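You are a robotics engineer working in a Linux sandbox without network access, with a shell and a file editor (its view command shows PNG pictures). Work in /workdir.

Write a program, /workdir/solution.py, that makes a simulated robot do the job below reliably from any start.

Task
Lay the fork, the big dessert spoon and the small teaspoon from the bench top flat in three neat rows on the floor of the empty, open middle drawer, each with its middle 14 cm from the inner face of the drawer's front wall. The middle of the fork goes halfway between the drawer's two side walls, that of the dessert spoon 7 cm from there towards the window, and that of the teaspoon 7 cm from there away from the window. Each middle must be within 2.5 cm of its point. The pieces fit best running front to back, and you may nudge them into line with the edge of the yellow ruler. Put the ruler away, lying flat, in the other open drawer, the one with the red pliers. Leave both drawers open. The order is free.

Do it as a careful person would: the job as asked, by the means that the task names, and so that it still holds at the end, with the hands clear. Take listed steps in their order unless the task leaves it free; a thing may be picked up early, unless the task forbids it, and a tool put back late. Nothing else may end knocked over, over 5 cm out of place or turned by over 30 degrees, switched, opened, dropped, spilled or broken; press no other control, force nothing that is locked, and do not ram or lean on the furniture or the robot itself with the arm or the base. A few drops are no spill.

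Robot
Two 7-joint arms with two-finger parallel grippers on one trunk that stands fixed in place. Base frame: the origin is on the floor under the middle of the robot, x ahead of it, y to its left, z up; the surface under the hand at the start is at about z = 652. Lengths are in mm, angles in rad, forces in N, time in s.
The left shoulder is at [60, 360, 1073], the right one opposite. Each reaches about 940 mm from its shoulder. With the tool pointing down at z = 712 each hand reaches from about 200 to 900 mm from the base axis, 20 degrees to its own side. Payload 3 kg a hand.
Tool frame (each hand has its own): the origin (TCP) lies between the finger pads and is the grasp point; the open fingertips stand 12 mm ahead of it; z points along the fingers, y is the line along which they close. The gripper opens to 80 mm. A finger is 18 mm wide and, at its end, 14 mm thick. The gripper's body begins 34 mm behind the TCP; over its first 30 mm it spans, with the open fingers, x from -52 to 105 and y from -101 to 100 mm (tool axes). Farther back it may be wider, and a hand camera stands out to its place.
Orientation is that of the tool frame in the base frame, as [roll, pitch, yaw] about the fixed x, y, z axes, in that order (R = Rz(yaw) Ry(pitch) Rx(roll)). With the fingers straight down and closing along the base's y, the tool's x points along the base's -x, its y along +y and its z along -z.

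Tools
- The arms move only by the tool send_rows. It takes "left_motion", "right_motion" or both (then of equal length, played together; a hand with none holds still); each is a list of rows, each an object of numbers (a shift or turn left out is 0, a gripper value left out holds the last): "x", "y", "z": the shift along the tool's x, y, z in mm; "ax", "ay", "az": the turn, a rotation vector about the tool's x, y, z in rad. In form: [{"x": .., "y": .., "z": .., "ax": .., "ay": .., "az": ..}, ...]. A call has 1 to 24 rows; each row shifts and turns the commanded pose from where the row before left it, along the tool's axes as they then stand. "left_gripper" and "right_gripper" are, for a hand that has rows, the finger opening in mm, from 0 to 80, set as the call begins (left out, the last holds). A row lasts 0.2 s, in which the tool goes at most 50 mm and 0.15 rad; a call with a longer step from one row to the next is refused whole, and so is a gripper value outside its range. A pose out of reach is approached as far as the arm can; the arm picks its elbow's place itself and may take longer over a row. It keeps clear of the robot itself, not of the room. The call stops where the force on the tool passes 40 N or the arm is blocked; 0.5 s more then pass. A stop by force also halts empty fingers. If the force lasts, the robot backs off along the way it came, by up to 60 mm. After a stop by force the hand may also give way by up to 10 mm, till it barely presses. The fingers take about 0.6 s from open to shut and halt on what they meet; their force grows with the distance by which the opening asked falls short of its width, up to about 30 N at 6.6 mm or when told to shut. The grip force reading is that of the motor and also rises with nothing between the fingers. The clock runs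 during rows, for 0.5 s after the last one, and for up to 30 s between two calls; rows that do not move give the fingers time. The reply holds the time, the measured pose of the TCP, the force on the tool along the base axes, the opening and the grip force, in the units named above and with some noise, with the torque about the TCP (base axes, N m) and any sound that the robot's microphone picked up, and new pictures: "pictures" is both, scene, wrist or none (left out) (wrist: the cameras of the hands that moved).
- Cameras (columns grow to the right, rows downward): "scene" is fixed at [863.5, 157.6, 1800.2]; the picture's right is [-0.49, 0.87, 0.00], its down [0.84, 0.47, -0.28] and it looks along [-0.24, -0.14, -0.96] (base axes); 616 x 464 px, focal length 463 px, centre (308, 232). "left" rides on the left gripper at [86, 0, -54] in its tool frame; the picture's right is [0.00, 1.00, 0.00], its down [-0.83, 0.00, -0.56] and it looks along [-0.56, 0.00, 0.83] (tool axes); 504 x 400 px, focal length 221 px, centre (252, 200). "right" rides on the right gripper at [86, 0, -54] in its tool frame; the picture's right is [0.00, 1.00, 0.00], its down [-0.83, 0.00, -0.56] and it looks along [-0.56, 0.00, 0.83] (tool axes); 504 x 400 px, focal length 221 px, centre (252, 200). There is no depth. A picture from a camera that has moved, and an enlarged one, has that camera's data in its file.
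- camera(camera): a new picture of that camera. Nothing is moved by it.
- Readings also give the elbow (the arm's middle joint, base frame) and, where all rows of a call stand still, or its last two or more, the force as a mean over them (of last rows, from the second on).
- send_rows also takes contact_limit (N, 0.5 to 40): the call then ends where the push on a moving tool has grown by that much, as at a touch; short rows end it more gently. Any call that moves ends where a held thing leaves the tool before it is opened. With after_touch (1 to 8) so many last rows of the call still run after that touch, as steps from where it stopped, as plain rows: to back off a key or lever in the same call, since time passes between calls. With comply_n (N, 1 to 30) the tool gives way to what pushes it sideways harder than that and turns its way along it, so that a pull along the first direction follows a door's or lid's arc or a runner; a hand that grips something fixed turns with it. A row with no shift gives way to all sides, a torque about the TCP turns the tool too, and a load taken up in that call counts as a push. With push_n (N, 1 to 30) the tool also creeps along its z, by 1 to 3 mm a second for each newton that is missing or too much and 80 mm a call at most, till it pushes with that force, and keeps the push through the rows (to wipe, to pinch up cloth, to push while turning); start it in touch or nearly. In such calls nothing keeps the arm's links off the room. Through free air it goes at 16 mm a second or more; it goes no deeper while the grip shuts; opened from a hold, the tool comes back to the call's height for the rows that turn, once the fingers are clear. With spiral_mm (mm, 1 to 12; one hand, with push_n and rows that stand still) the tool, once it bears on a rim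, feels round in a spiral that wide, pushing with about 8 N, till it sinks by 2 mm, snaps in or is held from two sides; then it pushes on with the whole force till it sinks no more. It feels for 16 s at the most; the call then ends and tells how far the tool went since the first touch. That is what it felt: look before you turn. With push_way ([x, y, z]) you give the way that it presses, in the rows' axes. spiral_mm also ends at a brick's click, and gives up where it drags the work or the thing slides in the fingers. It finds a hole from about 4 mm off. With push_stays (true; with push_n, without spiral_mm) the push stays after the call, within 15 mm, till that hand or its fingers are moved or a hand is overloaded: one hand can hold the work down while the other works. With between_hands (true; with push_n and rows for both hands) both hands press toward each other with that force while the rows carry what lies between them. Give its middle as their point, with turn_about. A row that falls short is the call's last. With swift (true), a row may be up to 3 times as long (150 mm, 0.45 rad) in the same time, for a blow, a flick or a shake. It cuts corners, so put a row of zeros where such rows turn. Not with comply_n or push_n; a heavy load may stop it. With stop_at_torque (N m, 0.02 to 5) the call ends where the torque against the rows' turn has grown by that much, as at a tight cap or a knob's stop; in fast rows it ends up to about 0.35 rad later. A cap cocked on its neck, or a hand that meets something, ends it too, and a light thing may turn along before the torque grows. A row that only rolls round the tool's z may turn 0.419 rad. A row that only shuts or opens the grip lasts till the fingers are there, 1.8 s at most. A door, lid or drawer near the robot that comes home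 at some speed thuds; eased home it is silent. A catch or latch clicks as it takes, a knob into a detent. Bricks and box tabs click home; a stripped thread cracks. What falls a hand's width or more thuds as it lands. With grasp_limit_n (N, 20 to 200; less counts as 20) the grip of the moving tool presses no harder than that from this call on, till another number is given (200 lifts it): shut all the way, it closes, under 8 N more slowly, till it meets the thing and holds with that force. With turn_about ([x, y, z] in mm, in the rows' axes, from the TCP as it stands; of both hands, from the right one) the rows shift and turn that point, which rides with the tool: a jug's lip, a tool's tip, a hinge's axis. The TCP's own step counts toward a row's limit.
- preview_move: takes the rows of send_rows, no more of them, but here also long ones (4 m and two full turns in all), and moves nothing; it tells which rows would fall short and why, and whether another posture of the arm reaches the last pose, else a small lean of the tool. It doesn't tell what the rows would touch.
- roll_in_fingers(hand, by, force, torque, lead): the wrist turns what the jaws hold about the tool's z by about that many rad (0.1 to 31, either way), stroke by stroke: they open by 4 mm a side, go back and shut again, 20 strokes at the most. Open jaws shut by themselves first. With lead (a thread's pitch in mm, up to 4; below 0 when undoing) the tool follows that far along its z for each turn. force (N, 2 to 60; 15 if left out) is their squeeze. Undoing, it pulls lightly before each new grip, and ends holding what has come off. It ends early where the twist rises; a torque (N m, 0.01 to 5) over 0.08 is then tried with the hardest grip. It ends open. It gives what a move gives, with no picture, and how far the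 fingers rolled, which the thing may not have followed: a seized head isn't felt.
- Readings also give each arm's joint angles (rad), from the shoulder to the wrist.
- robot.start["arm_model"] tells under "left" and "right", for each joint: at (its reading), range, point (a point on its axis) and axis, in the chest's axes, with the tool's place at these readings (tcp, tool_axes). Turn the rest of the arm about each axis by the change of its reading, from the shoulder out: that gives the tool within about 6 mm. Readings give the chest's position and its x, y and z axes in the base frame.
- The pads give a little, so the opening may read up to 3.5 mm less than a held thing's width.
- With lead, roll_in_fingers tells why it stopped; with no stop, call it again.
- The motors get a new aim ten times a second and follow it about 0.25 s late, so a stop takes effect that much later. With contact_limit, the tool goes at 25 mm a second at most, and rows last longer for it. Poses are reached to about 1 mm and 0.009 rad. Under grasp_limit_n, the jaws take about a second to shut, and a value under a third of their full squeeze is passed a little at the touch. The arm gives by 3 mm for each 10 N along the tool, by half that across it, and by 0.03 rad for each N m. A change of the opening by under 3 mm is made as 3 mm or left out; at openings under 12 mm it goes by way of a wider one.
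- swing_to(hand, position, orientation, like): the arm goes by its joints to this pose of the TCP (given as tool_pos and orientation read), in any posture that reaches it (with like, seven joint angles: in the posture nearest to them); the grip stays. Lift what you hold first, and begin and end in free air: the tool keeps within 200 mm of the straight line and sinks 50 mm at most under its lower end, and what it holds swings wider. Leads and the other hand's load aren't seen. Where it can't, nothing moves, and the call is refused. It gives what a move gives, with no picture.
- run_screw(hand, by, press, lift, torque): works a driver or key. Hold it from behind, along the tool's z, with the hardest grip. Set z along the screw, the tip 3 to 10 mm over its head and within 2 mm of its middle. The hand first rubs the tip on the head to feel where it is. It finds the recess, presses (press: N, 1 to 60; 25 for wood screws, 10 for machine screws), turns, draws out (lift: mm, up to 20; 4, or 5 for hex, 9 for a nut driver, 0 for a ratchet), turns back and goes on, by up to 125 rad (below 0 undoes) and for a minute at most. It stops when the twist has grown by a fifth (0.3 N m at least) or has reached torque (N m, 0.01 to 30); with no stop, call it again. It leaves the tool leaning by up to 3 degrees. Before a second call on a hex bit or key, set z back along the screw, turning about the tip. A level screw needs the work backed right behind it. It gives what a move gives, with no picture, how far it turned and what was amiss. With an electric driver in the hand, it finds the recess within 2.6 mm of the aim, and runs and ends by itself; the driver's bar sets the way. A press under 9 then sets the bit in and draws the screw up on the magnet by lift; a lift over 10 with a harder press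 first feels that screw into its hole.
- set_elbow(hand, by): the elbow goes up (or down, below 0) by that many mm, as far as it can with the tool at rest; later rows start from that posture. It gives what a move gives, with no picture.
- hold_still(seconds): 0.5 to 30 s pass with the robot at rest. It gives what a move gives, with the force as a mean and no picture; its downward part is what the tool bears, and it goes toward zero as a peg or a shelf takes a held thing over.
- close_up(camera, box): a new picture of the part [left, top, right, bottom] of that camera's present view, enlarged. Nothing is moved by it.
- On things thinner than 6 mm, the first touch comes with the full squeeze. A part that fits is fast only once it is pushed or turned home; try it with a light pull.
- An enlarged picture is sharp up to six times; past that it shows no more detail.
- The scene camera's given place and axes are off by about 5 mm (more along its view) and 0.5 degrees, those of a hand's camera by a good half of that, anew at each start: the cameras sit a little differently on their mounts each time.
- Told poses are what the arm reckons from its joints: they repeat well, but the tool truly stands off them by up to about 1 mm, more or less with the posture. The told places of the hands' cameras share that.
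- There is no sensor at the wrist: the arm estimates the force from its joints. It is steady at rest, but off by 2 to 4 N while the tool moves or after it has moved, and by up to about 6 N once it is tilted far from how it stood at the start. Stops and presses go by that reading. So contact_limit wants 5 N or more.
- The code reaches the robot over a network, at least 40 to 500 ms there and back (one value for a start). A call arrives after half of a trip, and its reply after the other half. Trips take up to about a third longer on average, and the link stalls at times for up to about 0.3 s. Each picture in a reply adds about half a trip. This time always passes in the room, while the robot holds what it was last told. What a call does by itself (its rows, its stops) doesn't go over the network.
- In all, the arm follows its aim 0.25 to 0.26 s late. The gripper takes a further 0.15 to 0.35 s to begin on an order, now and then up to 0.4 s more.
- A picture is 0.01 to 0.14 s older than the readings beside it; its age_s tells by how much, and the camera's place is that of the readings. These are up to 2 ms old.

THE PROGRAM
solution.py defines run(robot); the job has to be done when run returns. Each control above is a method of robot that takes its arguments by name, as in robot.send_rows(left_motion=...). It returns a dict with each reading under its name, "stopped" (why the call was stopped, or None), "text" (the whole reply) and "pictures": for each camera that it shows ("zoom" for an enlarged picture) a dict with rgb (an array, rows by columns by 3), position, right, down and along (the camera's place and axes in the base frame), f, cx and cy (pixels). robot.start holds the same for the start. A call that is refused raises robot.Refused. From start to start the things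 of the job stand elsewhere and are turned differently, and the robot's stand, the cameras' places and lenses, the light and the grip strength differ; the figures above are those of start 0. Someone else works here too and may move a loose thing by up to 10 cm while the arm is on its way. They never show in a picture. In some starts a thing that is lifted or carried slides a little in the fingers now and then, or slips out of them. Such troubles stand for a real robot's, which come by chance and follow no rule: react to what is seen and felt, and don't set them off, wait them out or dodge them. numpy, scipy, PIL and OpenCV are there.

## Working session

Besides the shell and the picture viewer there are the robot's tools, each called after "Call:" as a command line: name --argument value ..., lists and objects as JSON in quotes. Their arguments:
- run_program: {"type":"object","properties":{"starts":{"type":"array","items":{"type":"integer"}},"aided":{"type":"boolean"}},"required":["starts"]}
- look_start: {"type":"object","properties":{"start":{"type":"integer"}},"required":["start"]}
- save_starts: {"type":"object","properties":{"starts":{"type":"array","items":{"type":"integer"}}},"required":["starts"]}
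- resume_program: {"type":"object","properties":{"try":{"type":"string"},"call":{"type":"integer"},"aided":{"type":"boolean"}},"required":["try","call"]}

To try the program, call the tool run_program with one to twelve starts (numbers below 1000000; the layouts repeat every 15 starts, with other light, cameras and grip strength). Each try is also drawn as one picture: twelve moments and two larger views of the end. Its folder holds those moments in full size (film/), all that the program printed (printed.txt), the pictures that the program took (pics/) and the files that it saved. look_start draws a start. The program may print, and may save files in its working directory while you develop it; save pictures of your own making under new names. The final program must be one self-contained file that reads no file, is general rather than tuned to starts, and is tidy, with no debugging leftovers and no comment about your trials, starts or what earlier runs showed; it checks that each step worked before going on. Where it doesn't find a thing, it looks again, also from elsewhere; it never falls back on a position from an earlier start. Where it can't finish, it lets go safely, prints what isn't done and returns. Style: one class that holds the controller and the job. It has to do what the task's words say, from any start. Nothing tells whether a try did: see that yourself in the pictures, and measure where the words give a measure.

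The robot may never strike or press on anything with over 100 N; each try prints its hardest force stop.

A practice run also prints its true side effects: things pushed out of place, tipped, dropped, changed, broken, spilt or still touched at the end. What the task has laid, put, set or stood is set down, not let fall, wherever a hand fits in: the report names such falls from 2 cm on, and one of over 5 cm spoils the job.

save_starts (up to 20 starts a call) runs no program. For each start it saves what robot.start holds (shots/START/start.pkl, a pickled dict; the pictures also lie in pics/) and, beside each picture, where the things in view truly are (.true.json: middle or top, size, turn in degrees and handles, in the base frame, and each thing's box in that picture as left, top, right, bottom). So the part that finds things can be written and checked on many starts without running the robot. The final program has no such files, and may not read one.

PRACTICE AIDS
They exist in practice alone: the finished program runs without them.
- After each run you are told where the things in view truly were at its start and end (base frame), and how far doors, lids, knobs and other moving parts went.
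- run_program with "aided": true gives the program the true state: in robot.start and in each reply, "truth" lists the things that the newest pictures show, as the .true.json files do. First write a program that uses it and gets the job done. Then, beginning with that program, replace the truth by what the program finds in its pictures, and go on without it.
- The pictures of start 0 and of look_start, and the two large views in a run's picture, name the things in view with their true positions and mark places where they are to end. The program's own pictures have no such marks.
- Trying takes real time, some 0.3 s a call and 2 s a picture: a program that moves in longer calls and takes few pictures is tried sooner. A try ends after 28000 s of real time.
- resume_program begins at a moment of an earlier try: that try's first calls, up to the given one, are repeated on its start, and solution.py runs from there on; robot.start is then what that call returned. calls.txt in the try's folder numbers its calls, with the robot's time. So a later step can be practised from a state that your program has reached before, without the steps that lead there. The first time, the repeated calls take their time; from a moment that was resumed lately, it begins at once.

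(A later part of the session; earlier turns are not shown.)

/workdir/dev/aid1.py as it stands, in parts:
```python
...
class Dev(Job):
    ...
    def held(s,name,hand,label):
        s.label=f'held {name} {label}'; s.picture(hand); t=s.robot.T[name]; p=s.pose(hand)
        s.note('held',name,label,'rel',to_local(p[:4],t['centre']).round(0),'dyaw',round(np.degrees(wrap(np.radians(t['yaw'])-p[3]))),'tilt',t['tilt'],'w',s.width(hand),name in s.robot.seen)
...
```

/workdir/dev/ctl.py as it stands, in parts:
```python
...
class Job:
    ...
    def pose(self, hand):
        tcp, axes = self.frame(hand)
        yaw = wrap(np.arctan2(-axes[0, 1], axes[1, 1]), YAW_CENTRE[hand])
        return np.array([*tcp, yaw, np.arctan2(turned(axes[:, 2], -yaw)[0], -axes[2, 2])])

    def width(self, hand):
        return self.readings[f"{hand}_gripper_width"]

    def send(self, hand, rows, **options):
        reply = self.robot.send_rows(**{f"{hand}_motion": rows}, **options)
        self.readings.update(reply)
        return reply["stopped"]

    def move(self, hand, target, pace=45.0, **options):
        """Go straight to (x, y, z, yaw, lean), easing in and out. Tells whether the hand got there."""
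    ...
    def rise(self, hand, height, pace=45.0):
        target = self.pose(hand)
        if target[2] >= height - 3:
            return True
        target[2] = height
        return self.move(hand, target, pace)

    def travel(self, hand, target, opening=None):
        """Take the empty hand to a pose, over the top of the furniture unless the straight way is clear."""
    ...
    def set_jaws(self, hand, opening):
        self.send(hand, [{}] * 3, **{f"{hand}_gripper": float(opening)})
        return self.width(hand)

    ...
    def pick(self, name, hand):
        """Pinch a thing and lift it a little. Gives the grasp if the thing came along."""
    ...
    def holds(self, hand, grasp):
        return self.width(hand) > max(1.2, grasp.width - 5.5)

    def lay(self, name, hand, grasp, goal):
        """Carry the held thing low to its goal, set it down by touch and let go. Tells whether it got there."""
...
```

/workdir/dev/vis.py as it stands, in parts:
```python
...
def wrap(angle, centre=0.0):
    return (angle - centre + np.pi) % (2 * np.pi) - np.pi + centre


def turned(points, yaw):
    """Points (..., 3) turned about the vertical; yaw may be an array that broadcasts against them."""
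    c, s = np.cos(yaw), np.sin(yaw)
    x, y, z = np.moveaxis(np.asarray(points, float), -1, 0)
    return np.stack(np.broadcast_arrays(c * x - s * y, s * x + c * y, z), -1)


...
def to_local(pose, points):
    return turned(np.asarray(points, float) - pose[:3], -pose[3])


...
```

```bash
cd /workdir && tail -32 runs/006_start13/calls.txt | cut -c1-220; for s in 6 10; do echo "=== $s"; grep -n -A14 "===== ruler" runs/006_start$s/log.txt | cut -c1-230 | head -16; done; echo; grep -h "held ruler" runs/006_start{0,1,2,4,5,9,12,14}/log.txt
```

```text
95 127.5 s send_rows
96 127.8 s camera
97 128.9 s send_rows
98 131.4 s send_rows
99 133.6 s send_rows
100 135.0 s send_rows
101 135.3 s camera
102 137.8 s send_rows
103 138.1 s camera
104 140.6 s send_rows
105 140.8 s camera
106 142.0 s send_rows
107 146.0 s send_rows
108 146.2 s close_up
109 150.4 s send_rows
110 150.7 s camera
111 152.0 s send_rows
112 152.3 s camera
113 153.4 s send_rows
114 155.9 s send_rows
115 158.0 s send_rows
116 159.4 s send_rows
117 159.7 s camera
118 160.8 s send_rows
119 161.1 s camera
120 163.7 s send_rows
121 165.0 s send_rows
122 166.8 s send_rows
123 168.2 s send_rows
124 169.2 s send_rows
125 173.1 s send_rows
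126 173.4 s close_up
=== 6
55:102 ===== ruler ['ruler']
56-102 grasp ruler 110 {'pose': [708.0, -231.0, 812.0, -1.57, 0.0], 'opening': 58.0, 'along': 0.0, 'flip': 0.0, 'width': 34.0, 'lift': 0.0, 'cost': 0.67, 'gap': inf, 'skew': 0.0}
57-106 grasp ruler 40 {'pose': [708.0, -231.0, 812.0, -1.57, 0.0], 'opening': 58.0, 'along': 0.0, 'flip': 0.0, 'width': 34.0, 'lift': 0.0, 'cost': 0.67, 'gap': inf, 'skew': 0.0}
58-112 stop stopped in row 9 (right hand): the force on the tool changed by as muc [ 709.   -231.    813.     -1.58    0.01] [ 708.   -231.    805.     -1.57    0.  ]
59-112 touch 1.0 [ 1.    0.    1.   -0.01  0.01]
60-114 closed 32.8 34.0 29.4
61-115 held ruler lifted rel [  1.  -0. -12.] dyaw 0 tilt 0 w 32.8 True
62-115 lay [ 520.19 -268.07  663.52   -1.57    0.  ]
63-118 held ruler stage0 rel [  1.  -1. -12.] dyaw 0 tilt 0 w 32.8 True
64-120 stop stopped in row 8 (right hand): the held thing left the tool; the comma [ 530.5  -268.3   843.8    -1.57   -0.  ] [ 520.19 -268.07  843.52   -1.57    0.  ]
65-120 held ruler stage1 rel [  -0.   33. -191.] dyaw 0 tilt 0 w 0.0 True
66-120 LOST ruler
67-126   see ruler ([564.0, -268.0, 653.0], -90.0, 0)
68-126 ===== None ['ruler']
=== 10
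55:92 ===== ruler ['ruler']
56-92 grasp ruler 110 {'pose': [755.0, -148.0, 812.0, -0.51, 0.0], 'opening': 58.0, 'along': 0.0, 'flip': 3.14, 'width': 34.0, 'lift': 0.0, 'cost': 0.67, 'gap': inf, 'skew': 0.0}
57-94 grasp ruler 40 {'pose': [755.0, -148.0, 812.0, -0.51, 0.0], 'opening': 58.0, 'along': 0.0, 'flip': 3.14, 'width': 34.0, 'lift': 0.0, 'cost': 0.67, 'gap': inf, 'skew': 0.0}
58-100 stop stopped in row 9 (right hand): the force on the tool changed by as muc [ 754.8  -148.2   812.2    -0.51   -0.01] [ 755.   -148.    805.     -0.51    0.  ]
59-100 touch 0.2 [-0.2  -0.2   0.2  -0.   -0.01]
60-101 closed 32.8 34.0 42.1
61-102 held ruler lifted rel [ -0.   0. -11.] dyaw -180 tilt 0 w 32.8 True
62-102 lay [ 517.5  -318.25  662.52   -1.57    0.  ]
63-106 held ruler stage0 rel [  0.   1. -11.] dyaw -179 tilt 1 w 32.8 True
64-108 stop stopped in row 6 (right hand): the held thing left the tool; the comma [ 583.1  -317.6   842.8    -1.57   -0.  ] [ 517.5  -318.25  842.52   -1.57    0.  ]
65-108 held ruler stage1 rel [   1.   24. -190.] dyaw 179 tilt 0 w 6.0 True
66-108 LOST ruler
67-112   see ruler ([607.0, -319.0, 653.0], 89.0, 0)
68-112 ===== None ['ruler']

102 held ruler lifted rel [  1.  -0. -11.] dyaw 180 tilt 0 w 32.8 True
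104 held ruler stage0 rel [ -0.  -0. -11.] dyaw 180 tilt 1 w 32.8 True
107 held ruler stage1 rel [  1.   0. -11.] dyaw -180 tilt 0 w 32.8 True
109 held ruler stage2 rel [  1.  -0. -10.] dyaw -180 tilt 0 w 32.8 True
99 held ruler lifted rel [  0.   1. -12.] dyaw 180 tilt 0 w 32.7 True
101 held ruler stage0 rel [  1.   0. -11.] dyaw -180 tilt 1 w 32.7 True
104 held ruler stage1 rel [  1.   0. -11.] dyaw 180 tilt 1 w 32.7 True
106 held ruler stage2 rel [  0.   1. -11.] dyaw 180 tilt 0 w 32.7 True
111 held ruler lifted rel [ -1.  -0. -12.] dyaw 0 tilt 0 w 32.9 True
112 held ruler stage0 rel [ -0.   0. -12.] dyaw 0 tilt 0 w 32.9 True
115 held ruler stage1 rel [ -0.  -1. -11.] dyaw 0 tilt 0 w 32.9 True
118 held ruler stage2 rel [ -1.  -1. -11.] dyaw 0 tilt 0 w 32.9 True
97 held ruler lifted rel [ -1.   0. -12.] dyaw 180 tilt 1 w 32.7 True
99 held ruler stage0 rel [  0.   0. -11.] dyaw -180 tilt 0 w 32.7 True
102 held ruler stage1 rel [ -0.   0. -11.] dyaw -180 tilt 0 w 32.7 True
104 held ruler stage2 rel [ -0.   1. -11.] dyaw 180 tilt 0 w 32.7 True
98 held ruler lifted rel [ -0.  -0. -10.] dyaw -180 tilt 0 w 32.8 True
100 held ruler stage0 rel [  0.   0. -11.] dyaw 180 tilt 0 w 32.8 True
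103 held ruler stage1 rel [  0.  -0. -10.] dyaw 180 tilt 0 w 32.8 True
105 held ruler stage2 rel [  1.   1. -11.] dyaw 180 tilt 0 w 32.8 True
102 held ruler lifted rel [  1.   0. -11.] dyaw 0 tilt 0 w 32.9 True
104 held ruler stage0 rel [ -0.   0. -10.] dyaw 1 tilt 0 w 32.9 True
106 held ruler stage1 rel [ -1.   0. -11.] dyaw 1 tilt 1 w 32.9 True
108 held ruler stage2 rel [ -0.  -0. -11.] dyaw 1 tilt 0 w 32.9 True
115 held ruler lifted rel [ 0.  0. -9.] dyaw 0 tilt 0 w 32.8 True
117 held ruler stage0 rel [ -0.  -1. -11.] dyaw 0 tilt 0 w 32.8 True
120 held ruler stage1 rel [  1.  -0. -10.] dyaw 0 tilt 0 w 32.8 True
122 held ruler stage2 rel [  0.  -1. -11.] dyaw 0 tilt 0 w 32.8 True
117 held ruler lifted rel [ -0.  -0. -11.] dyaw -180 tilt 0 w 32.7 True
119 held ruler stage0 rel [  1.   0. -11.] dyaw -180 tilt 1 w 32.7 True
122 held ruler stage1 rel [  0.   0. -11.] dyaw 180 tilt 0 w 32.7 True
124 held ruler stage2 rel [ -0.   0. -11.] dyaw 180 tilt 0 w 32.7 True
```

```bash
cd /workdir && cp solution.py dev/solution_aided_v1.py && awk '$2>96 && $2<112' runs/006_start0/calls.txt; grep -n -A14 "===== ruler" runs/006_start0/log.txt | cut -c1-200
cat > solution.py <<'E'
import numpy as np
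def run(robot):
    def rel(tag, r):
        c = robot.camera(camera='right')
        t = [t for t in c['truth'] if t['name']=='ruler']
        print(tag, r['t'], r['right_tool_pos'], r['right_gripper_width'], r['right_grip_force'], r['stopped'], t[0]['centre'] if t else None, t[0]['tilt'] if t else None)
    for k in range(3):
        r = robot.send_rows(right_motion=[{'y':50},{'y':-50},{'y':-50},{'y':50}]*3); rel('y', r)
        r = robot.send_rows(right_motion=[{'z':-50},{'z':50}]*5); rel('z', r)
    r = robot.send_rows(right_motion=[{'z':-100},{},{'z':100},{}]*3, swift=True); rel('swift', r)
    r = robot.hold_still(seconds=20); rel('hold', r)
E
```

```text
83 96.8 s send_rows
84 99.2 s send_rows
85 101.3 s send_rows
86 102.5 s send_rows
87 102.7 s camera
88 104.4 s send_rows
89 104.5 s camera
90 107.0 s send_rows
91 107.1 s camera
92 109.2 s send_rows
93 109.3 s camera
94 111.8 s send_rows
55:91 ===== ruler ['ruler']
56-91 grasp ruler 110 {'pose': [806.0, -168.0, 812.0, 1.33, 0.0], 'opening': 58.0, 'along': 0.0, 'flip': 3.14, 'width': 34.0, 'lift': 0.0, 'cost': 0.67, 'gap': inf, 'skew': 0.0}
57-95 grasp ruler 40 {'pose': [806.0, -168.0, 812.0, 1.33, 0.0], 'opening': 58.0, 'along': 0.0, 'flip': 3.14, 'width': 34.0, 'lift': 0.0, 'cost': 0.67, 'gap': inf, 'skew': 0.0}
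58-99 stop stopped in row 8 (right hand): the force on the tool changed by as muc [ 805.8  -168.2   812.4     1.33   -0.01] [ 806.   -168.    805.      1.33    0.  ]
59-99 touch 0.4 [-0.2  -0.2   0.4   0.   -0.01]
60-101 closed 32.8 34.0 30.3
61-102 held ruler lifted rel [  1.  -0. -11.] dyaw 180 tilt 0 w 32.8 True
62-102 lay [ 520.21 -213.65  664.52    1.57    0.  ]
63-104 held ruler stage0 rel [ -0.  -0. -11.] dyaw 180 tilt 1 w 32.8 True
64-107 held ruler stage1 rel [  1.   0. -11.] dyaw -180 tilt 0 w 32.8 True
65-109 held ruler stage2 rel [  1.  -0. -10.] dyaw -180 tilt 0 w 32.8 True
66-112 stop stopped in row 9 (right hand): the force on the tool passed its limit  [ 520.   -214.2   664.4     1.57    0.  ] [ 520.21 -213.65  657.52    1.57    0.  ]
67-112 set -0.12 32.8
68-119   see ruler ([520.0, -214.0, 653.0], -90.0, 0)
69-119 ===== None []
```

Call:
resume_program --try "006_start0" --call 91 --aided true

```text
start 0: the program ran to its end; ended at 150 s after 16 calls; force stops 1, the hardest at 40 N; side effects: ruler is still touched; picture: runs/007_start0/film.png
truly, at the start (base frame, mm): fork middle [774.0, 236.0, 811.0], turned -10.0 degrees; silverware drawer inside top [540.0, 250.0, 652.0], turned -90.0 degrees; dessert spoon middle [800.0, 347.0, 809.0], turned 15.0 degrees; teaspoon middle [792.0, 143.0, 807.0], turned -20.0 degrees; ruler middle [806.0, -168.0, 801.0], turned -104.0 degrees; tool drawer inside top [540.0, -215.0, 652.0], turned -90.0 degrees; silverware drawer middle [525.0, 250.0, 674.0], slid to 330.0 (shut 0.0, open 330.0); pliers middle [437.0, -121.0, 660.0], turned -86.0 degrees; tool drawer middle [525.0, -215.0, 674.0], slid to 330.0 (shut 0.0, open 330.0)
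truly, at the end (base frame, mm): fork middle [522.0, 248.0, 663.0], turned 0.0 degrees; silverware drawer inside top [540.0, 250.0, 652.0], turned -90.0 degrees; dessert spoon middle [523.0, 318.0, 661.0], turned 0.0 degrees; teaspoon middle [524.0, 178.0, 659.0], turned 0.0 degrees; ruler middle [520.0, -213.0, 832.0], turned -90.0 degrees; tool drawer inside top [540.0, -215.0, 652.0], turned -90.0 degrees; tool drawer middle [525.0, -215.0, 674.0], slid to 330.0 (shut 0.0, open 330.0); pliers middle [437.0, -121.0, 660.0], turned -86.0 degrees; silverware drawer middle [525.0, 250.0, 674.0], slid to 330.0 (shut 0.0, open 330.0)
truly, parts that move: silverware drawer slides from 0 (shut) to 330 (open) mm: 330 at the start, 330 to 330 on the way, 330 at the end; tool drawer slides from 0 (shut) to 330 (open) mm: 330 at the start, 330 to 330 on the way, 330 at the end; punch lever turns from 0 (shut) to 80 (open) degrees: -0 at the start, -0 to -0 on the way, -0 at the end
y 110.2 [520.6, -213.6, 842.8] 32.8 30.2 None [520.0, -213.0, 832.0] 0
z 113.2 [520.6, -213.4, 843.3] 32.8 30.0 None [520.0, -213.0, 833.0] 0
y 116.5 [520.4, -213.3, 842.8] 32.8 30.1 None [521.0, -213.0, 832.0] 0
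z 119.3 [520.4, -212.8, 844.2] 32.8 29.7 None [520.0, -213.0, 832.0] 0
y 122.5 [520.8, -214.1, 842.7] 32.8 30.0 None [520.0, -213.0, 832.0] 0
z 125.5 [520.0, -213.5, 843.3] 32.8 29.8 None [520.0, -213.0, 832.0] 0
swift 128.7 [520.0, -213.2, 843.6] 32.8 30.6 None [520.0, -213.0, 833.0] 0
hold 149.5 [520.0, -213.1, 843.4] 32.8 29.9 None [520.0, -213.0, 832.0] 0
```

```bash
cd /workdir && cat > solution.py <<'E'
def run(robot):
    robot.hold_still(seconds=1)
E
```

```text
(no output)
```

Call:
resume_program --try "006_start13" --call 126 --aided true

```text
start 13: the program ran to its end; ended at 175 s after 1 calls; force stops 0; side effects: ruler was dropped, not set down; ruler was let fall 15 cm into its place; picture: runs/008_start13/film.png
truly, at the start (base frame, mm): fork middle [787.0, 251.0, 811.0], turned -10.0 degrees; silverware drawer inside top [540.0, 250.0, 652.0], turned -90.0 degrees; dessert spoon middle [787.0, 368.0, 809.0], turned 15.0 degrees; teaspoon middle [786.0, 158.0, 807.0], turned -20.0 degrees; ruler middle [812.0, -158.0, 801.0], turned 137.0 degrees; tool drawer inside top [540.0, -215.0, 652.0], turned -90.0 degrees; tool drawer middle [525.0, -215.0, 674.0], slid to 330.0 (shut 0.0, open 330.0); punch lever middle [925.0, -410.0, 1048.0], turned to -0.0 degrees (shut 0.0, open 80.0); punch pin middle [900.0, -410.0, 873.0], slid to 0.0 (shut 0.0, open 16.0); pliers middle [437.0, -121.0, 660.0], turned -86.0 degrees; silverware drawer middle [525.0, 250.0, 674.0], slid to 330.0 (shut 0.0, open 330.0); steel dish middle [1039.0, -101.0, 814.0], turned -90.0 degrees; blue masking tape roll middle [1044.0, -92.0, 816.0], turned -90.0 degrees
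truly, at the end (base frame, mm): fork middle [521.0, 250.0, 663.0], turned 0.0 degrees; silverware drawer inside top [540.0, 250.0, 652.0], turned -90.0 degrees; dessert spoon middle [521.0, 321.0, 661.0], turned 1.0 degrees; teaspoon middle [519.0, 180.0, 659.0], turned 0.0 degrees; ruler middle [520.0, -215.0, 653.0], turned 90.0 degrees; tool drawer inside top [542.0, -215.0, 652.0], turned -90.0 degrees; tool drawer middle [527.0, -215.0, 674.0], slid to 328.3 (shut 0.0, open 330.0); pliers middle [439.0, -121.0, 660.0], turned -86.0 degrees; silverware drawer middle [525.0, 250.0, 674.0], slid to 330.0 (shut 0.0, open 330.0); punch lever middle [925.0, -410.0, 1048.0], turned to -0.0 degrees (shut 0.0, open 80.0)
truly, parts that move: tool drawer slides from 0 (shut) to 330 (open) mm: 330 at the start, 328.3 to 330 on the way, 328.3 at the end; punch lever turns from 0 (shut) to 80 (open) degrees: -0 at the start, -0 to -0 on the way, -0 at the end; punch pin slides from 0 (shut) to 16 (open) mm: 0 at the start, 0 to 0 on the way, 0 at the end; silverware drawer slides from 0 (shut) to 330 (open) mm: 330 at the start, 330 to 330 on the way, 330 at the end; silver blank length turns from 0 (shut) to 75 (open) degrees: 0 at the start, 0 to 0 on the way, 0 at the end; silver blank length turns from 0 (shut) to 75 (open) degrees: 0 at the start, 0 to 0 on the way, 0 at the end; silver blank length turns from 0 (shut) to 75 (open) degrees: 0 at the start, 0 to 0 on the way, 0 at the end; silver blank length turns from 0 (shut) to 75 (open) degrees: 0 at the start, 0 to 0 on the way, 0 at the end
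```

```bash
cd /workdir && head -8 runs/006_start13/log.txt && cat > dev/x1.py <<'E'

def run(robot):
    j=Dev(robot); j.readings.update(robot.hold_still(seconds=0.5))
    j.robot.start=dict(robot.start)
    j.bench=np.array([650,0,800,0.]); j.drawers={'left':np.array([380,250,652,0.]),'right':np.array([382,-215,652,0.])}
    j.things['ruler']=np.array([520,-215,652,np.pi/2]); 
    try:
        g=j.pick('ruler','right')
        j.rise('right',652+12+LIFT,pace=15)
        j.held('ruler','right','high')
        j.lay('ruler','right',g,np.array([520,-215,652,np.pi/2]))
    except Exception: print(traceback.format_exc())
    print(open('log.txt').read()[-1200:])
LIFT=70
E
cat dev/vis.py dev/ctl.py dev/aid1.py dev/x1.py > solution.py
```

```text
8 camera left [-3.    1.5   3.25] 0.75
8 camera right [ 2.5  -0.25  0.75] 0.71
8 bench [650.25  -0.   797.52   0.  ] 0.62
8 drawer left [380.79 250.25 649.52   0.  ] 0.66
8 red left 0
8 drawer right [ 381.29 -214.86  649.52    0.  ] 0.68
8 red right 563
14   see fork ([787.0, 251.0, 811.0], -10.0, 0)
```

Call:
resume_program --try "006_start13" --call 126 --aided true

```text
start 13: the program ran to its end; ended at 191 s after 12 calls; force stops 0; side effects: ruler was dropped, not set down; ruler was let fall 15 cm into its place; picture: runs/009_start13/film.png
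truly, at the start (base frame, mm): fork middle [787.0, 251.0, 811.0], turned -10.0 degrees; silverware drawer inside top [540.0, 250.0, 652.0], turned -90.0 degrees; dessert spoon middle [787.0, 368.0, 809.0], turned 15.0 degrees; teaspoon middle [786.0, 158.0, 807.0], turned -20.0 degrees; ruler middle [812.0, -158.0, 801.0], turned 137.0 degrees; tool drawer inside top [540.0, -215.0, 652.0], turned -90.0 degrees; tool drawer middle [525.0, -215.0, 674.0], slid to 330.0 (shut 0.0, open 330.0); punch lever middle [925.0, -410.0, 1048.0], turned to -0.0 degrees (shut 0.0, open 80.0); punch pin middle [900.0, -410.0, 873.0], slid to 0.0 (shut 0.0, open 16.0); pliers middle [437.0, -121.0, 660.0], turned -86.0 degrees; silverware drawer middle [525.0, 250.0, 674.0], slid to 330.0 (shut 0.0, open 330.0); steel dish middle [1039.0, -101.0, 814.0], turned -90.0 degrees; blue masking tape roll middle [1044.0, -92.0, 816.0], turned -90.0 degrees
truly, at the end (base frame, mm): fork middle [521.0, 250.0, 663.0], turned 0.0 degrees; silverware drawer inside top [540.0, 250.0, 652.0], turned -90.0 degrees; dessert spoon middle [521.0, 321.0, 661.0], turned 1.0 degrees; teaspoon middle [519.0, 180.0, 659.0], turned 0.0 degrees; ruler middle [522.0, -215.0, 653.0], turned 89.0 degrees; tool drawer inside top [542.0, -215.0, 652.0], turned -90.0 degrees; tool drawer middle [527.0, -215.0, 674.0], slid to 328.0 (shut 0.0, open 330.0); pliers middle [439.0, -121.0, 660.0], turned -86.0 degrees; silverware drawer middle [525.0, 250.0, 674.0], slid to 330.0 (shut 0.0, open 330.0)
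truly, parts that move: tool drawer slides from 0 (shut) to 330 (open) mm: 330 at the start, 328 to 330 on the way, 328 at the end; punch lever turns from 0 (shut) to 80 (open) degrees: -0 at the start, -0 to -0 on the way, -0 at the end; punch pin slides from 0 (shut) to 16 (open) mm: 0 at the start, 0 to 0 on the way, 0 at the end; silverware drawer slides from 0 (shut) to 330 (open) mm: 330 at the start, 330 to 330 on the way, 330 at the end
Traceback (most recent call last):
  File "solution.py", line 703, in run
    j.lay('ruler','right',g,np.array([520,-215,652,np.pi/2]))
    ~~~~~^^^^^^^^^^^^^^^^^^^^^^^^^^^^^^^^^^^^^^^^^^^^^^^^^^^^
  File "solution.py", line 601, in lay
    target = self.plan_set_down(name, hand, grasp, goal)
  File "solution.py", line 458, in plan_set_down
    lean = grasp.pose[4]
           ^^^^^^^^^^
AttributeError: 'NoneType' object has no attribute 'pose'

175 grasp ruler 110 {'pose': [520.0, -215.0, 664.0, 1.57, 0.0], 'opening': 58.0, 'along': 0.0, 'flip': 0.0, 'width': 34.0, 'lift': 0.0, 'cost': 0.67, 'gap': inf, 'skew': 0.0}
179 grasp ruler 40 {'pose': [520.0, -215.0, 664.0, 1.57, 0.0], 'opening': 58.0, 'along': 0.0, 'flip': 0.0, 'width': 34.0, 'lift': 0.0, 'cost': 0.67, 'gap': inf, 'skew': 0.0}
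185 stop stopped in row 9 (right hand): the force on the tool changed by as muc [ 520.9  -215.1   664.4     1.57   -0.  ] [ 520.   -215.    657.      1.57    0.  ]
185 touch 0.4 [ 0.9 -0.1  0.4 -0.  -0. ]
187 closed 33.0 34.0 21.9
188 stop stopped in row 3 (right hand): the held thing left the tool; the comma [ 520.   -214.8   695.2     1.57    0.  ] [ 520.2  -214.9   696.      1.57   -0.  ]
188 held ruler lifted rel [ -0.  -2. -42.] dyaw -1 tilt 0 w 0.0 True
190 held ruler high rel [ -0.  -2. -81.] dyaw -1 tilt 0 w 0.0 True
```

```bash
cd /workdir && for s in 0 1 2 4 5 6 7 9 10 12 13 14; do echo "== $s"; grep -h "held [fdt]" runs/006_start$s/log.txt | grep -v stop | sed -E 's/held (fork|dessert spoon|teaspoon) /\1 /; s/dessert spoon/des/; s/ True//; s/ rel//; s/ +/ /g; s/dyaw/d/; s/tilt/t/' | awk '{if($3=="lifted"){printf "\n%s %s:",$1,$2}; $1="";$2="";$3=""; printf "%s |",$0}' | sed -E 's/ +/ /g; s/\.//g'; echo; done
```

```text
== 0

22 fork: [12 -1 -2] d 0 t 0 w 70 | [12 0 -1] d 0 t 1 w 70 | [12 0 -2] d 0 t 0 w 70 | [12 0 -1] d 0 t 0 w 70 |
47 des: [ 8 0 -5] d 0 t 0 w 68 | [ 7 1 -6] d 0 t 0 w 68 | [ 8 -0 -6] d 0 t 0 w 68 | [ 8 -1 -6] d 0 t 0 w 68 |
72 teaspoon: [ 6 -0 -6] d 0 t 0 w 56 | [ 6 -0 -5] d -1 t 0 w 56 | [ 6 -1 -6] d 0 t 0 w 56 | [ 6 -0 -6] d -1 t 0 w 56 |
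== 1

20 fork: [11 -0 -2] d 0 t 0 w 68 | [12 0 -2] d 0 t 0 w 68 | [11 -0 -1] d 0 t 0 w 68 | [11 -1 -1] d 0 t 0 w 68 |
48 des: [18 -0 -7] d 0 t 0 w 76 | [18 0 -6] d 0 t 0 w 76 | [18 -0 -6] d 0 t 1 w 76 | [18 0 -6] d 0 t 0 w 76 |
72 teaspoon: [13 -1 -5] d 0 t 0 w 61 | [14 0 -6] d -1 t 1 w 61 | [14 -0 -6] d 0 t 0 w 61 | [14 -0 -6] d -1 t 0 w 61 |
== 2

23 fork: [13 0 -1] d 0 t 0 w 68 | [12 1 -2] d -1 t 0 w 68 | [12 0 -2] d 0 t 1 w 68 | [12 -0 -2] d 0 t 0 w 68 |
51 des: [ 9 -0 -6] d 0 t 0 w 68 | [ 9 1 -6] d 0 t 0 w 68 | [ 8 1 -6] d -1 t 1 w 68 | [ 8 0 -6] d 0 t 1 w 68 |
78 teaspoon: [ 6 -0 -5] d -1 t 1 w 53 | [ 6 -0 -6] d -1 t 1 w 53 | [ 7 1 -5] d -1 t 1 w 53 | [ 6 0 -5] d -1 t 1 w 53 |
== 4

20 fork: [12 -1 -1] d 0 t 0 w 68 | [12 -0 -1] d 0 t 0 w 68 | [11 -1 -1] d 0 t 0 w 68 | [11 -1 -2] d 0 t 0 w 68 |
46 des: [ 8 -1 -6] d 0 t 1 w 68 | [ 8 -0 -6] d 0 t 2 w 68 | [ 9 -0 -6] d 0 t 1 w 68 | [ 8 0 -6] d 0 t 1 w 68 |
70 teaspoon: [ 7 -1 -6] d 0 t 1 w 53 | [ 6 0 -5] d 0 t 1 w 53 | [ 6 -1 -6] d 0 t 1 w 53 | [ 6 -0 -5] d 0 t 1 w 53 |
== 5

21 fork: [12 -0 -1] d 0 t 0 w 70 | [12 -1 -1] d 0 t 1 w 70 | [12 -1 -1] d 0 t 0 w 70 | [12 0 -2] d 0 t 0 w 70 |
46 des: [ 7 -1 -6] d 0 t 1 w 66 | [ 8 -1 -4] d 0 t 0 w 66 | [ 7 -0 -5] d 0 t 1 w 66 | [ 7 -1 -6] d 0 t 1 w 66 |
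70 teaspoon: [ 7 0 -5] d 0 t 0 w 55 | [ 6 0 -6] d 0 t 1 w 55 | [ 6 0 -6] d 0 t 1 w 55 | [ 6 -0 -5] d 0 t 1 w 55 |
== 6

27 fork: [13 0 -2] d 0 t 0 w 72 | [13 -0 -2] d 0 t 0 w 72 | [13 0 -2] d 0 t 0 w 72 | [13 1 -2] d 0 t 0 w 72 |
55 des: [ 9 0 -6] d 0 t 0 w 68 | [ 8 0 -6] d 0 t 1 w 68 | [ 8 1 -7] d -1 t 4 w 68 | [ 8 0 -6] d 0 t 4 w 68 |
82 teaspoon: [ 6 -0 -6] d 0 t 0 w 54 | [ 6 0 -6] d -1 t 1 w 54 | [ 6 0 -6] d -1 t 1 w 54 | [ 6 0 -5] d 0 t 0 w 54 |
== 7

24 fork: [12 -1 -1] d 0 t 0 w 72 | [12 -0 -2] d 0 t 0 w 72 | [12 0 -2] d 0 t 0 w 72 | [11 -1 -3] d 0 t 4 w 70 |
52 des: [ 8 -1 -6] d 0 t 0 w 70 | [ 8 -1 -6] d -1 t 0 w 70 | [ 8 -0 -6] d -1 t 0 w 70 | [ 8 -0 -6] d -1 t 0 w 70 |
78 teaspoon: [ 6 0 -6] d 0 t 1 w 55 | [ 6 0 -5] d -1 t 1 w 55 | [ 7 -0 -5] d -1 t 1 w 55 | [ 6 0 -5] d -1 t 1 w 55 |
== 9

22 fork: [10 0 -2] d 0 t 0 w 71 | [11 -0 -2] d 0 t 0 w 71 | [11 1 -1] d 0 t 0 w 71 | [12 0 -2] d 0 t 0 w 71 |
47 des: [ 8 0 -6] d -1 t 0 w 71 | [ 8 0 -6] d -1 t 0 w 71 | [ 7 -0 -7] d 0 t 5 w 68 | [ 7 -0 -8] d 0 t 8 w 68 |
71 teaspoon: [ 7 1 -5] d 0 t 1 w 56 | [ 7 0 -6] d 0 t 1 w 56 | [ 6 -0 -5] d 0 t 1 w 56 | [ 6 0 -5] d 0 t 1 w 56 |
== 10

21 fork: [12 -0 -2] d 0 t 0 w 68 | [12 -0 -1] d 0 t 0 w 68 | [12 -0 -1] d 0 t 0 w 68 | [11 1 -1] d 0 t 0 w 68 |
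47 des: [ 9 0 -5] d 0 t 1 w 69 | [ 8 0 -5] d -1 t 1 w 69 | [ 9 -0 -6] d -1 t 1 w 69 | [ 8 0 -6] d 0 t 0 w 69 |
72 teaspoon: [ 6 -1 -5] d 0 t 1 w 53 | [ 6 0 -4] d 0 t 1 w 53 | [ 6 0 -6] d 0 t 1 w 53 | [ 6 0 -5] d 0 t 1 w 53 |
== 12

26 fork: [13 -0 -1] d 0 t 1 w 68 | [12 -1 -1] d 0 t 1 w 68 | [13 -0 -1] d 0 t 0 w 68 | [12 0 -1] d 0 t 0 w 68 |
54 des: [ 8 -1 -5] d 0 t 0 w 68 | [ 8 0 -5] d 0 t 0 w 68 | [ 8 0 -5] d 0 t 0 w 68 | [ 7 1 -5] d 0 t 0 w 68 |
82 teaspoon: [ 6 -1 -5] d -1 t 0 w 54 | [ 6 0 -4] d 0 t 1 w 54 | [ 6 0 -5] d -1 t 0 w 54 | [ 7 0 -5] d -1 t 0 w 54 |
== 13

25 fork: [ 6 -1 -32] d 1 t 0 w 00 |
40 fork: [12 -0 -2] d 0 t 0 w 70 | [12 0 -1] d 0 t 0 w 70 | [13 0 -2] d 0 t 0 w 70 | [12 0 -2] d 0 t 0 w 70 |
71 des: [ 9 0 -5] d 0 t 2 w 70 | [ 9 0 -6] d 1 t 2 w 70 | [ 8 0 -6] d 1 t 2 w 70 | [ 8 0 -6] d 0 t 2 w 70 |
99 teaspoon: [ 6 -0 -6] d 0 t 0 w 56 | [ 6 0 -5] d 0 t 3 w 56 | [ 4 1 -6] d 0 t 5 w 56 | [ 4 0 -6] d 0 t 5 w 56 |
== 14

25 fork: [12 -0 -2] d 0 t 0 w 68 | [12 0 -2] d -1 t 0 w 68 | [12 1 -2] d 0 t 0 w 68 | [11 0 -2] d 0 t 0 w 68 |
54 des: [ 8 0 -6] d 0 t 1 w 68 | [ 8 0 -5] d 0 t 1 w 68 | [ 8 0 -6] d 0 t 1 w 68 | [ 8 -0 -6] d 0 t 1 w 68 |
83 teaspoon: [ 6 0 -6] d 0 t 0 w 53 | [ 6 -0 -5] d 0 t 1 w 53 | [ 6 0 -6] d 0 t 1 w 53 | [ 5 -0 -5] d -1 t 1 w 53 |
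```

```bash
cd /workdir && cat > dev/x1.py <<'E'

def run(robot):
    j=Dev(robot); j.readings.update(robot.hold_still(seconds=0.5))
    j.bench=np.array([650,0,800,0.]); j.drawers={'left':np.array([380,250,652,0.]),'right':np.array([382,-215,652,0.])}
    try:
      for k in range(4):
        j.things['ruler']=np.array([520,-215,652,np.pi/2]); 
        g=j.pick('ruler','right')
        if g is None: continue
        j.rise('right',652+12+LIFT,pace=15)
        j.held('ruler','right','high')
        if not j.holds('right',g): continue
        if j.lay('ruler','right',g,np.array([520,-215,652,np.pi/2])): break
    except Exception: print(traceback.format_exc())
    print(''.join(l[:130].rstrip()+'\n' for l in open('log.txt') if 'held' in l or 'set' in l))
LIFT=70
E
cat dev/vis.py dev/ctl.py dev/aid1.py dev/x1.py > solution.py
```

```text
(no output)
```

Call:
resume_program --try "006_start13" --call 126 --aided true

```text
start 13: the program ran to its end; ended at 198 s after 17 calls; force stops 0; side effects: ruler was dropped, not set down; ruler was let fall 15 cm into its place; picture: runs/010_start13/film.png
truly, at the start (base frame, mm): fork middle [787.0, 251.0, 811.0], turned -10.0 degrees; silverware drawer inside top [540.0, 250.0, 652.0], turned -90.0 degrees; dessert spoon middle [787.0, 368.0, 809.0], turned 15.0 degrees; teaspoon middle [786.0, 158.0, 807.0], turned -20.0 degrees; ruler middle [812.0, -158.0, 801.0], turned 137.0 degrees; tool drawer inside top [540.0, -215.0, 652.0], turned -90.0 degrees; tool drawer middle [525.0, -215.0, 674.0], slid to 330.0 (shut 0.0, open 330.0); punch lever middle [925.0, -410.0, 1048.0], turned to -0.0 degrees (shut 0.0, open 80.0); punch pin middle [900.0, -410.0, 873.0], slid to 0.0 (shut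 0.0, open 16.0); pliers middle [437.0, -121.0, 660.0], turned -86.0 degrees; silverware drawer middle [525.0, 250.0, 674.0], slid to 330.0 (shut 0.0, open 330.0); steel dish middle [1039.0, -101.0, 814.0], turned -90.0 degrees; blue masking tape roll middle [1044.0, -92.0, 816.0], turned -90.0 degrees
truly, at the end (base frame, mm): fork middle [521.0, 250.0, 663.0], turned 0.0 degrees; silverware drawer inside top [540.0, 250.0, 652.0], turned -90.0 degrees; dessert spoon middle [521.0, 321.0, 661.0], turned 1.0 degrees; teaspoon middle [519.0, 180.0, 659.0], turned 0.0 degrees; ruler middle [520.0, -215.0, 653.0], turned 90.0 degrees; tool drawer inside top [542.0, -215.0, 652.0], turned -90.0 degrees; tool drawer middle [527.0, -215.0, 674.0], slid to 328.0 (shut 0.0, open 330.0); pliers middle [439.0, -121.0, 660.0], turned -86.0 degrees; silverware drawer middle [525.0, 250.0, 674.0], slid to 330.0 (shut 0.0, open 330.0)
truly, parts that move: tool drawer slides from 0 (shut) to 330 (open) mm: 330 at the start, 328 to 330 on the way, 328 at the end; punch lever turns from 0 (shut) to 80 (open) degrees: -0 at the start, -0 to -0 on the way, -0 at the end; punch pin slides from 0 (shut) to 16 (open) mm: 0 at the start, 0 to 0 on the way, 0 at the end; silverware drawer slides from 0 (shut) to 330 (open) mm: 330 at the start, 330 to 330 on the way, 330 at the end
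188 held ruler lifted rel [ -0.  -0. -12.] dyaw 0 tilt 1 w 33.0 True
190 held ruler high rel [ -0.   0. -12.] dyaw 0 tilt 0 w 33.0 True
192 held ruler stage0 rel [  0.   0. -12.] dyaw 0 tilt 1 w 33.0 True
195 set 1.1 33.0
```

```bash
cd /workdir && awk '$2>118 && $2<128' runs/006_start13/calls.txt; cat > dev/x1.py <<'E'

def run(robot):
    j=Dev(robot); j.readings.update(robot.hold_still(seconds=0.5))
    j.bench=np.array([650,0,800,0.]); j.drawers={'left':np.array([380,250,652,0.]),'right':np.array([380,-215,652,0.])}
    H='right'
    def rel(tag):
        j.robot.camera(camera=H); t=j.robot.T['ruler']; p=j.pose(H)
        print(f"{j.readings['t']:.0f}",tag,to_local(p[:4],t['centre']).round(0),'dyaw',round(np.degrees(wrap(np.radians(t['yaw'])-p[3]))),'tilt',t['tilt'],'w',j.width(H))
    def touch(z):
        p=j.pose(H); p[2]=z+5; j.move(H,p,pace=10)
        s=j.send(H,[{'z':1.5}]*8,contact_limit=5); print('touch',j.pose(H)[2],(s or '')[:80])
    try:
        j.robot.camera(camera=H); t=j.robot.T['ruler']; pose=np.array([*t['centre'][:2],800,np.radians(t['yaw'])])
        yaw=wrap(2*pose[3])/2
        spot=pose[:3]+turned([-30,0,0],yaw)
        j.travel(H,[*spot[:2],850,yaw,0],58)
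        j.robot.camera(camera=H); t=j.robot.T['ruler']; print(pose,t['centre'])
        touch(812); j.set_jaws(H,0); z=j.pose(H)[2]
        j.rise(H,z+8,pace=10); rel('lift')
        j.move(H,[700,-200,z+8,0,0],pace=30); rel('a')
        j.move(H,[635,-200,z+8,0,0],pace=20); rel('b')
        j.move(H,[635,-200,z+0.5,0,0],pace=5); rel('c')
        j.set_jaws(H,42); rel('open')
        j.move(H,[635,-200,z-10,0,0],pace=5); j.set_jaws(H,0); rel('deep')
        j.rise(H,z+30,pace=15); rel('up')
        for k in range(14):
            j.move(H,[720 if k%2 else 660,-200,z+(40 if k%2 else 100),0.3*(k%2),0],pace=15); rel(k)
            if j.width(H)<20: break
    except Exception: print(traceback.format_exc())
E
cat dev/vis.py dev/ctl.py dev/aid1.py dev/x1.py > solution.py
```

```text
90 120.3 s send_rows
91 122.6 s send_rows
92 122.9 s camera
93 125.4 s send_rows
94 125.7 s camera
95 127.5 s send_rows
96 127.8 s camera
```

Call:
resume_program --try "006_start13" --call 92 --aided true

```text
start 13: the program ran to its end; ended at 189 s after 50 calls; force stops 0; side effects: ruler is still touched; ruler doesn't lie flat; picture: runs/011_start13/film.png
truly, at the start (base frame, mm): fork middle [787.0, 251.0, 811.0], turned -10.0 degrees; silverware drawer inside top [540.0, 250.0, 652.0], turned -90.0 degrees; dessert spoon middle [787.0, 368.0, 809.0], turned 15.0 degrees; teaspoon middle [786.0, 158.0, 807.0], turned -20.0 degrees; ruler middle [812.0, -158.0, 801.0], turned 137.0 degrees; tool drawer inside top [540.0, -215.0, 652.0], turned -90.0 degrees; tool drawer middle [525.0, -215.0, 674.0], slid to 330.0 (shut 0.0, open 330.0); punch lever middle [925.0, -410.0, 1048.0], turned to -0.0 degrees (shut 0.0, open 80.0); punch pin middle [900.0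, -410.0, 873.0], slid to 0.0 (shut 0.0, open 16.0); pliers middle [437.0, -121.0, 660.0], turned -86.0 degrees; silverware drawer middle [525.0, 250.0, 674.0], slid to 330.0 (shut 0.0, open 330.0); steel dish middle [1039.0, -101.0, 814.0], turned -90.0 degrees; blue masking tape roll middle [1044.0, -92.0, 816.0], turned -90.0 degrees
truly, at the end (base frame, mm): fork middle [521.0, 250.0, 663.0], turned 0.0 degrees; silverware drawer inside top [540.0, 250.0, 652.0], turned -90.0 degrees; dessert spoon middle [521.0, 321.0, 661.0], turned 1.0 degrees; teaspoon middle [519.0, 180.0, 659.0], turned 0.0 degrees; ruler middle [756.0, -188.0, 843.0], turned -163.0 degrees; tool drawer inside top [540.0, -215.0, 652.0], turned -90.0 degrees; tool drawer middle [525.0, -215.0, 674.0], slid to 330.0 (shut 0.0, open 330.0); silverware drawer middle [525.0, 250.0, 674.0], slid to 330.0 (shut 0.0, open 330.0); steel dish middle [1039.0, -101.0, 814.0], turned -90.0 degrees; blue masking tape roll middle [1044.0, -92.0, 816.0], turned -90.0 degrees; punch lever middle [925.0, -410.0, 1048.0], turned to -0.0 degrees (shut 0.0, open 80.0); pliers middle [437.0, -121.0, 660.0], turned -86.0 degrees
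truly, parts that move: tool drawer slides from 0 (shut) to 330 (open) mm: 330 at the start, 330 to 330 on the way, 330 at the end; punch lever turns from 0 (shut) to 80 (open) degrees: -0 at the start, -0 to -0 on the way, -0 at the end; punch pin slides from 0 (shut) to 16 (open) mm: 0 at the start, 0 to 0 on the way, 0 at the end; silverware drawer slides from 0 (shut) to 330 (open) mm: 330 at the start, 330 to 330 on the way, 330 at the end; silver blank length turns from 0 (shut) to 75 (open) degrees: 0 at the start, 0 to 0 on the way, 0 at the end; silver blank length turns from 0 (shut) to 75 (open) degrees: 0 at the start, 0 to 0 on the way, 0 at the end; silver blank length turns from 0 (shut) to 75 (open) degrees: 0 at the start, 0 to 0 on the way, 0 at the end; silver blank length turns from 0 (shut) to 75 (open) degrees: 0 at the start, 0 to 0 on the way, 0 at the end
[ 812.   -158.    800.      2.39] [812.0, -158.0, 801.0]
touch 812.3 stopped in row 6 (right hand): the force on the tool changed by as much as was a
135 lift [ 30.  -1. -11.] dyaw -180 tilt 0 w 33.0
138 a [ 30.   1. -11.] dyaw -180 tilt 0 w 33.0
140 b [ 30.  -0. -11.] dyaw -180 tilt 0 w 33.0
142 c [ 30.  -0. -10.] dyaw 180 tilt 0 w 33.0
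144 open [ 30.  -0. -11.] dyaw 180 tilt 0 w 42.0
147 deep [30.  0.  0.] dyaw -179 tilt 0 w 33.3
149 up [30.  0. -0.] dyaw -180 tilt 0 w 33.3
152 0 [30.  1. -3.] dyaw -180 tilt 4 w 33.3
155 1 [30. -0. -7.] dyaw -180 tilt 7 w 33.0
158 2 [30.  1. -8.] dyaw 180 tilt 10 w 33.0
160 3 [30.  0. -8.] dyaw -180 tilt 9 w 33.0
163 4 [29.  0. -8.] dyaw 180 tilt 10 w 33.0
166 5 [34.  0. -9.] dyaw -180 tilt 9 w 33.0
169 6 [ 34.  -0. -10.] dyaw 180 tilt 10 w 33.0
172 7 [34.  1. -9.] dyaw -180 tilt 9 w 33.0
174 8 [34.  1. -9.] dyaw 180 tilt 10 w 33.0
177 9 [ 35.   1. -10.] dyaw 180 tilt 9 w 33.0
180 10 [ 38.   0. -10.] dyaw 180 tilt 10 w 33.0
183 11 [ 38.  -0. -10.] dyaw -180 tilt 10 w 33.0
186 12 [ 38.   0. -10.] dyaw 180 tilt 9 w 33.0
188 13 [38.  1. -9.] dyaw 180 tilt 9 w 33.0
```

```bash
cd /workdir && head -14 runs/006_start13/calls.txt; cat > dev/x1.py <<'E'

def run(robot):
    j=Dev(robot); j.readings.update(robot.hold_still(seconds=0.5))
    j.bench=np.array([650,0,800,0.]); j.drawers={'left':np.array([380,250,652,0.]),'right':np.array([380,-215,652,0.])}
    H='left'
    def rel(n):
        j.robot.camera(camera=H); t=j.robot.T[n]; p=j.pose(H); r=to_local(p[:4],t['centre']).round(0).astype(int)
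        return f"{r[0]},{r[2]},t{t['tilt']}"
    def touch(z):
        p=j.pose(H); p[2]=z+5; j.move(H,p,pace=10)
        s=j.send(H,[{'z':1.5}]*8,contact_limit=5)
    try:
      for n,al in [('fork',-12),('fork',2),('dessert spoon',-8),('dessert spoon',10),('teaspoon',-6),('teaspoon',8)]:
        for rep in range(2):
          for k in range(2):
            j.robot.camera(camera=H); t=j.robot.T[n]; pose=np.array([*t['centre'][:2],800,np.radians(t['yaw'])])
            spot=pose[:3]+turned([al,0,0],pose[3])
            j.travel(H,[*spot[:2],860,pose[3],0],30)
          touch(812); j.set_jaws(H,0); p=j.pose(H)
          j.rise(H,p[2]+32,pace=15); out=[rel(n)]
          for k in range(8):
            j.move(H,p+[-30*(k%2==0),0,32+20*(k%2==0),0,0],pace=5); out.append(rel(n))
            if j.width(H)<1: out.append('LOST'); break
          print(n,al,' '.join(o if i==0 or o!=out[i-1] else '.' for i,o in enumerate(out)))
          if j.width(H)>1: touch(812)
          j.set_jaws(H,30); j.rise(H,900)
    except Exception: print(traceback.format_exc())
E
cat dev/vis.py dev/ctl.py dev/aid1.py dev/x1.py > solution.py
```

```text
1 2.1 s send_rows
2 2.3 s camera
3 4.3 s send_rows
4 4.6 s camera
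5 6.3 s send_rows
6 6.6 s camera
7 8.4 s send_rows
8 8.7 s camera
9 11.7 s send_rows
10 13.5 s send_rows
11 13.8 s close_up
12 15.7 s send_rows
13 16.0 s camera
14 17.5 s send_rows
```

Call:
resume_program --try "006_start13" --call 10 --aided true

```text
start 13: the program ran to its end; ended at 451 s after 305 calls; force stops 0; side effects: none; picture: runs/012_start13/film.png
truly, at the start (base frame, mm): fork middle [787.0, 251.0, 811.0], turned -10.0 degrees; silverware drawer inside top [540.0, 250.0, 652.0], turned -90.0 degrees; dessert spoon middle [787.0, 368.0, 809.0], turned 15.0 degrees; teaspoon middle [786.0, 158.0, 807.0], turned -20.0 degrees; ruler middle [812.0, -158.0, 801.0], turned 137.0 degrees; tool drawer inside top [540.0, -215.0, 652.0], turned -90.0 degrees; tool drawer middle [525.0, -215.0, 674.0], slid to 330.0 (shut 0.0, open 330.0); punch lever middle [925.0, -410.0, 1048.0], turned to -0.0 degrees (shut 0.0, open 80.0); punch pin middle [900.0, -410.0, 873.0], slid to 0.0 (shut 0.0, open 16.0); pliers middle [437.0, -121.0, 660.0], turned -86.0 degrees; silverware drawer middle [525.0, 250.0, 674.0], slid to 330.0 (shut 0.0, open 330.0); steel dish middle [1039.0, -101.0, 814.0], turned -90.0 degrees; blue masking tape roll middle [1044.0, -92.0, 816.0], turned -90.0 degrees
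truly, at the end (base frame, mm): fork middle [779.0, 250.0, 811.0], turned -10.0 degrees; dessert spoon middle [765.0, 365.0, 809.0], turned 15.0 degrees; teaspoon middle [786.0, 158.0, 807.0], turned -22.0 degrees; ruler middle [812.0, -158.0, 801.0], turned 137.0 degrees; tool drawer inside top [540.0, -215.0, 652.0], turned -90.0 degrees; notebook page middle [1016.0, 182.0, 811.0], its own corners [[914.0, 257.0, 811.0], [912.0, 111.0, 811.0], [1117.0, 108.0, 811.0], [1119.0, 254.0, 811.0]], 100% lying open; spiral notebook middle [1019.0, 186.0, 807.0], turned 89.0 degrees; small letter stamp middle [970.0, 321.0, 803.0], turned -82.0 degrees; heart stamp middle [995.0, 293.0, 803.0], turned -87.0 degrees; small letter stamp middle [965.0, 353.0, 803.0], turned -96.0 degrees; tool drawer middle [525.0, -215.0, 674.0], slid to 330.0 (shut 0.0, open 330.0); curled masking tape middle [1142.0, 127.0, 820.0], turned 90.0 degrees; blue masking tape roll middle [1044.0, -92.0, 816.0], turned -90.0 degrees; silverware drawer middle [525.0, 250.0, 674.0], slid to 330.0 (shut 0.0, open 330.0); steel dish middle [1039.0, -101.0, 814.0], turned -90.0 degrees; marker cap middle [1135.0, 35.0, 806.0], turned -96.0 degrees
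truly, parts that move: tool drawer slides from 0 (shut) to 330 (open) mm: 330 at the start, 330 to 330 on the way, 330 at the end; punch lever turns from 0 (shut) to 80 (open) degrees: -0 at the start, -0 to -0 on the way, -0 at the end; punch pin slides from 0 (shut) to 16 (open) mm: 0 at the start, 0 to 0 on the way, 0 at the end; silverware drawer slides from 0 (shut) to 330 (open) mm: 330 at the start, 330 to 330 on the way, 330 at the end; silver blank length turns from 0 (shut) to 75 (open) degrees: 0 at the start, 0 to 0 on the way, 0 at the end; silver blank length turns from 0 (shut) to 75 (open) degrees: 0 at the start, 0 to 0 on the way, 0 at the end; silver blank length turns from 0 (shut) to 75 (open) degrees: 0 at the start, 0 to 0 on the way, 0 at the end; silver blank length turns from 0 (shut) to 75 (open) degrees: 0 at the start, 0 to 0 on the way, 0 at the end
fork -12 7,-34,t0 37,-53,t0 LOST
fork -12 11,-1,t1 11,-2,t0 . . . 11,-1,t0 11,-2,t0 . 11,-1,t0
fork 2 -2,-2,t0 . -2,-1,t0 -2,-2,t0 . . . . -2,-1,t0
fork 2 -2,-2,t0 . -2,-1,t0 . . -2,-2,t0 -2,-1,t0 . -4,-3,t2
dessert spoon -8 8,-3,t0 8,-4,t0 8,-3,t0 11,-46,t4 LOST
dessert spoon -8 9,-4,t4 7,-4,t3 8,-3,t3 8,-4,t4 8,-3,t3 8,-4,t3 8,-3,t3 . .
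dessert spoon 10 -20,-35,t0 9,-56,t0 LOST
dessert spoon 10 -11,-4,t1 . -11,-3,t1 -11,-3,t0 -10,-4,t1 -10,-3,t1 -11,-3,t1 -11,-4,t1 -11,-3,t1
teaspoon -6 5,-5,t0 5,-6,t0 5,-5,t0 6,-6,t0 6,-5,t0 6,-6,t0 . 5,-5,t0 .
teaspoon -6 6,-5,t0 5,-5,t0 6,-5,t1 6,-6,t0 5,-5,t0 6,-6,t0 5,-6,t0 6,-6,t0 6,-6,t1
teaspoon 8 -8,-6,t2 -8,-5,t2 -9,-5,t2 -8,-5,t2 -8,-6,t2 -8,-6,t1 -8,-6,t2 -8,-5,t2 -7,-5,t2
teaspoon 8 -8,-5,t1 -8,-6,t1 . -8,-5,t1 -9,-5,t1 -8,-6,t1 -8,-5,t1 -8,-6,t1 -9,-6,t1
```

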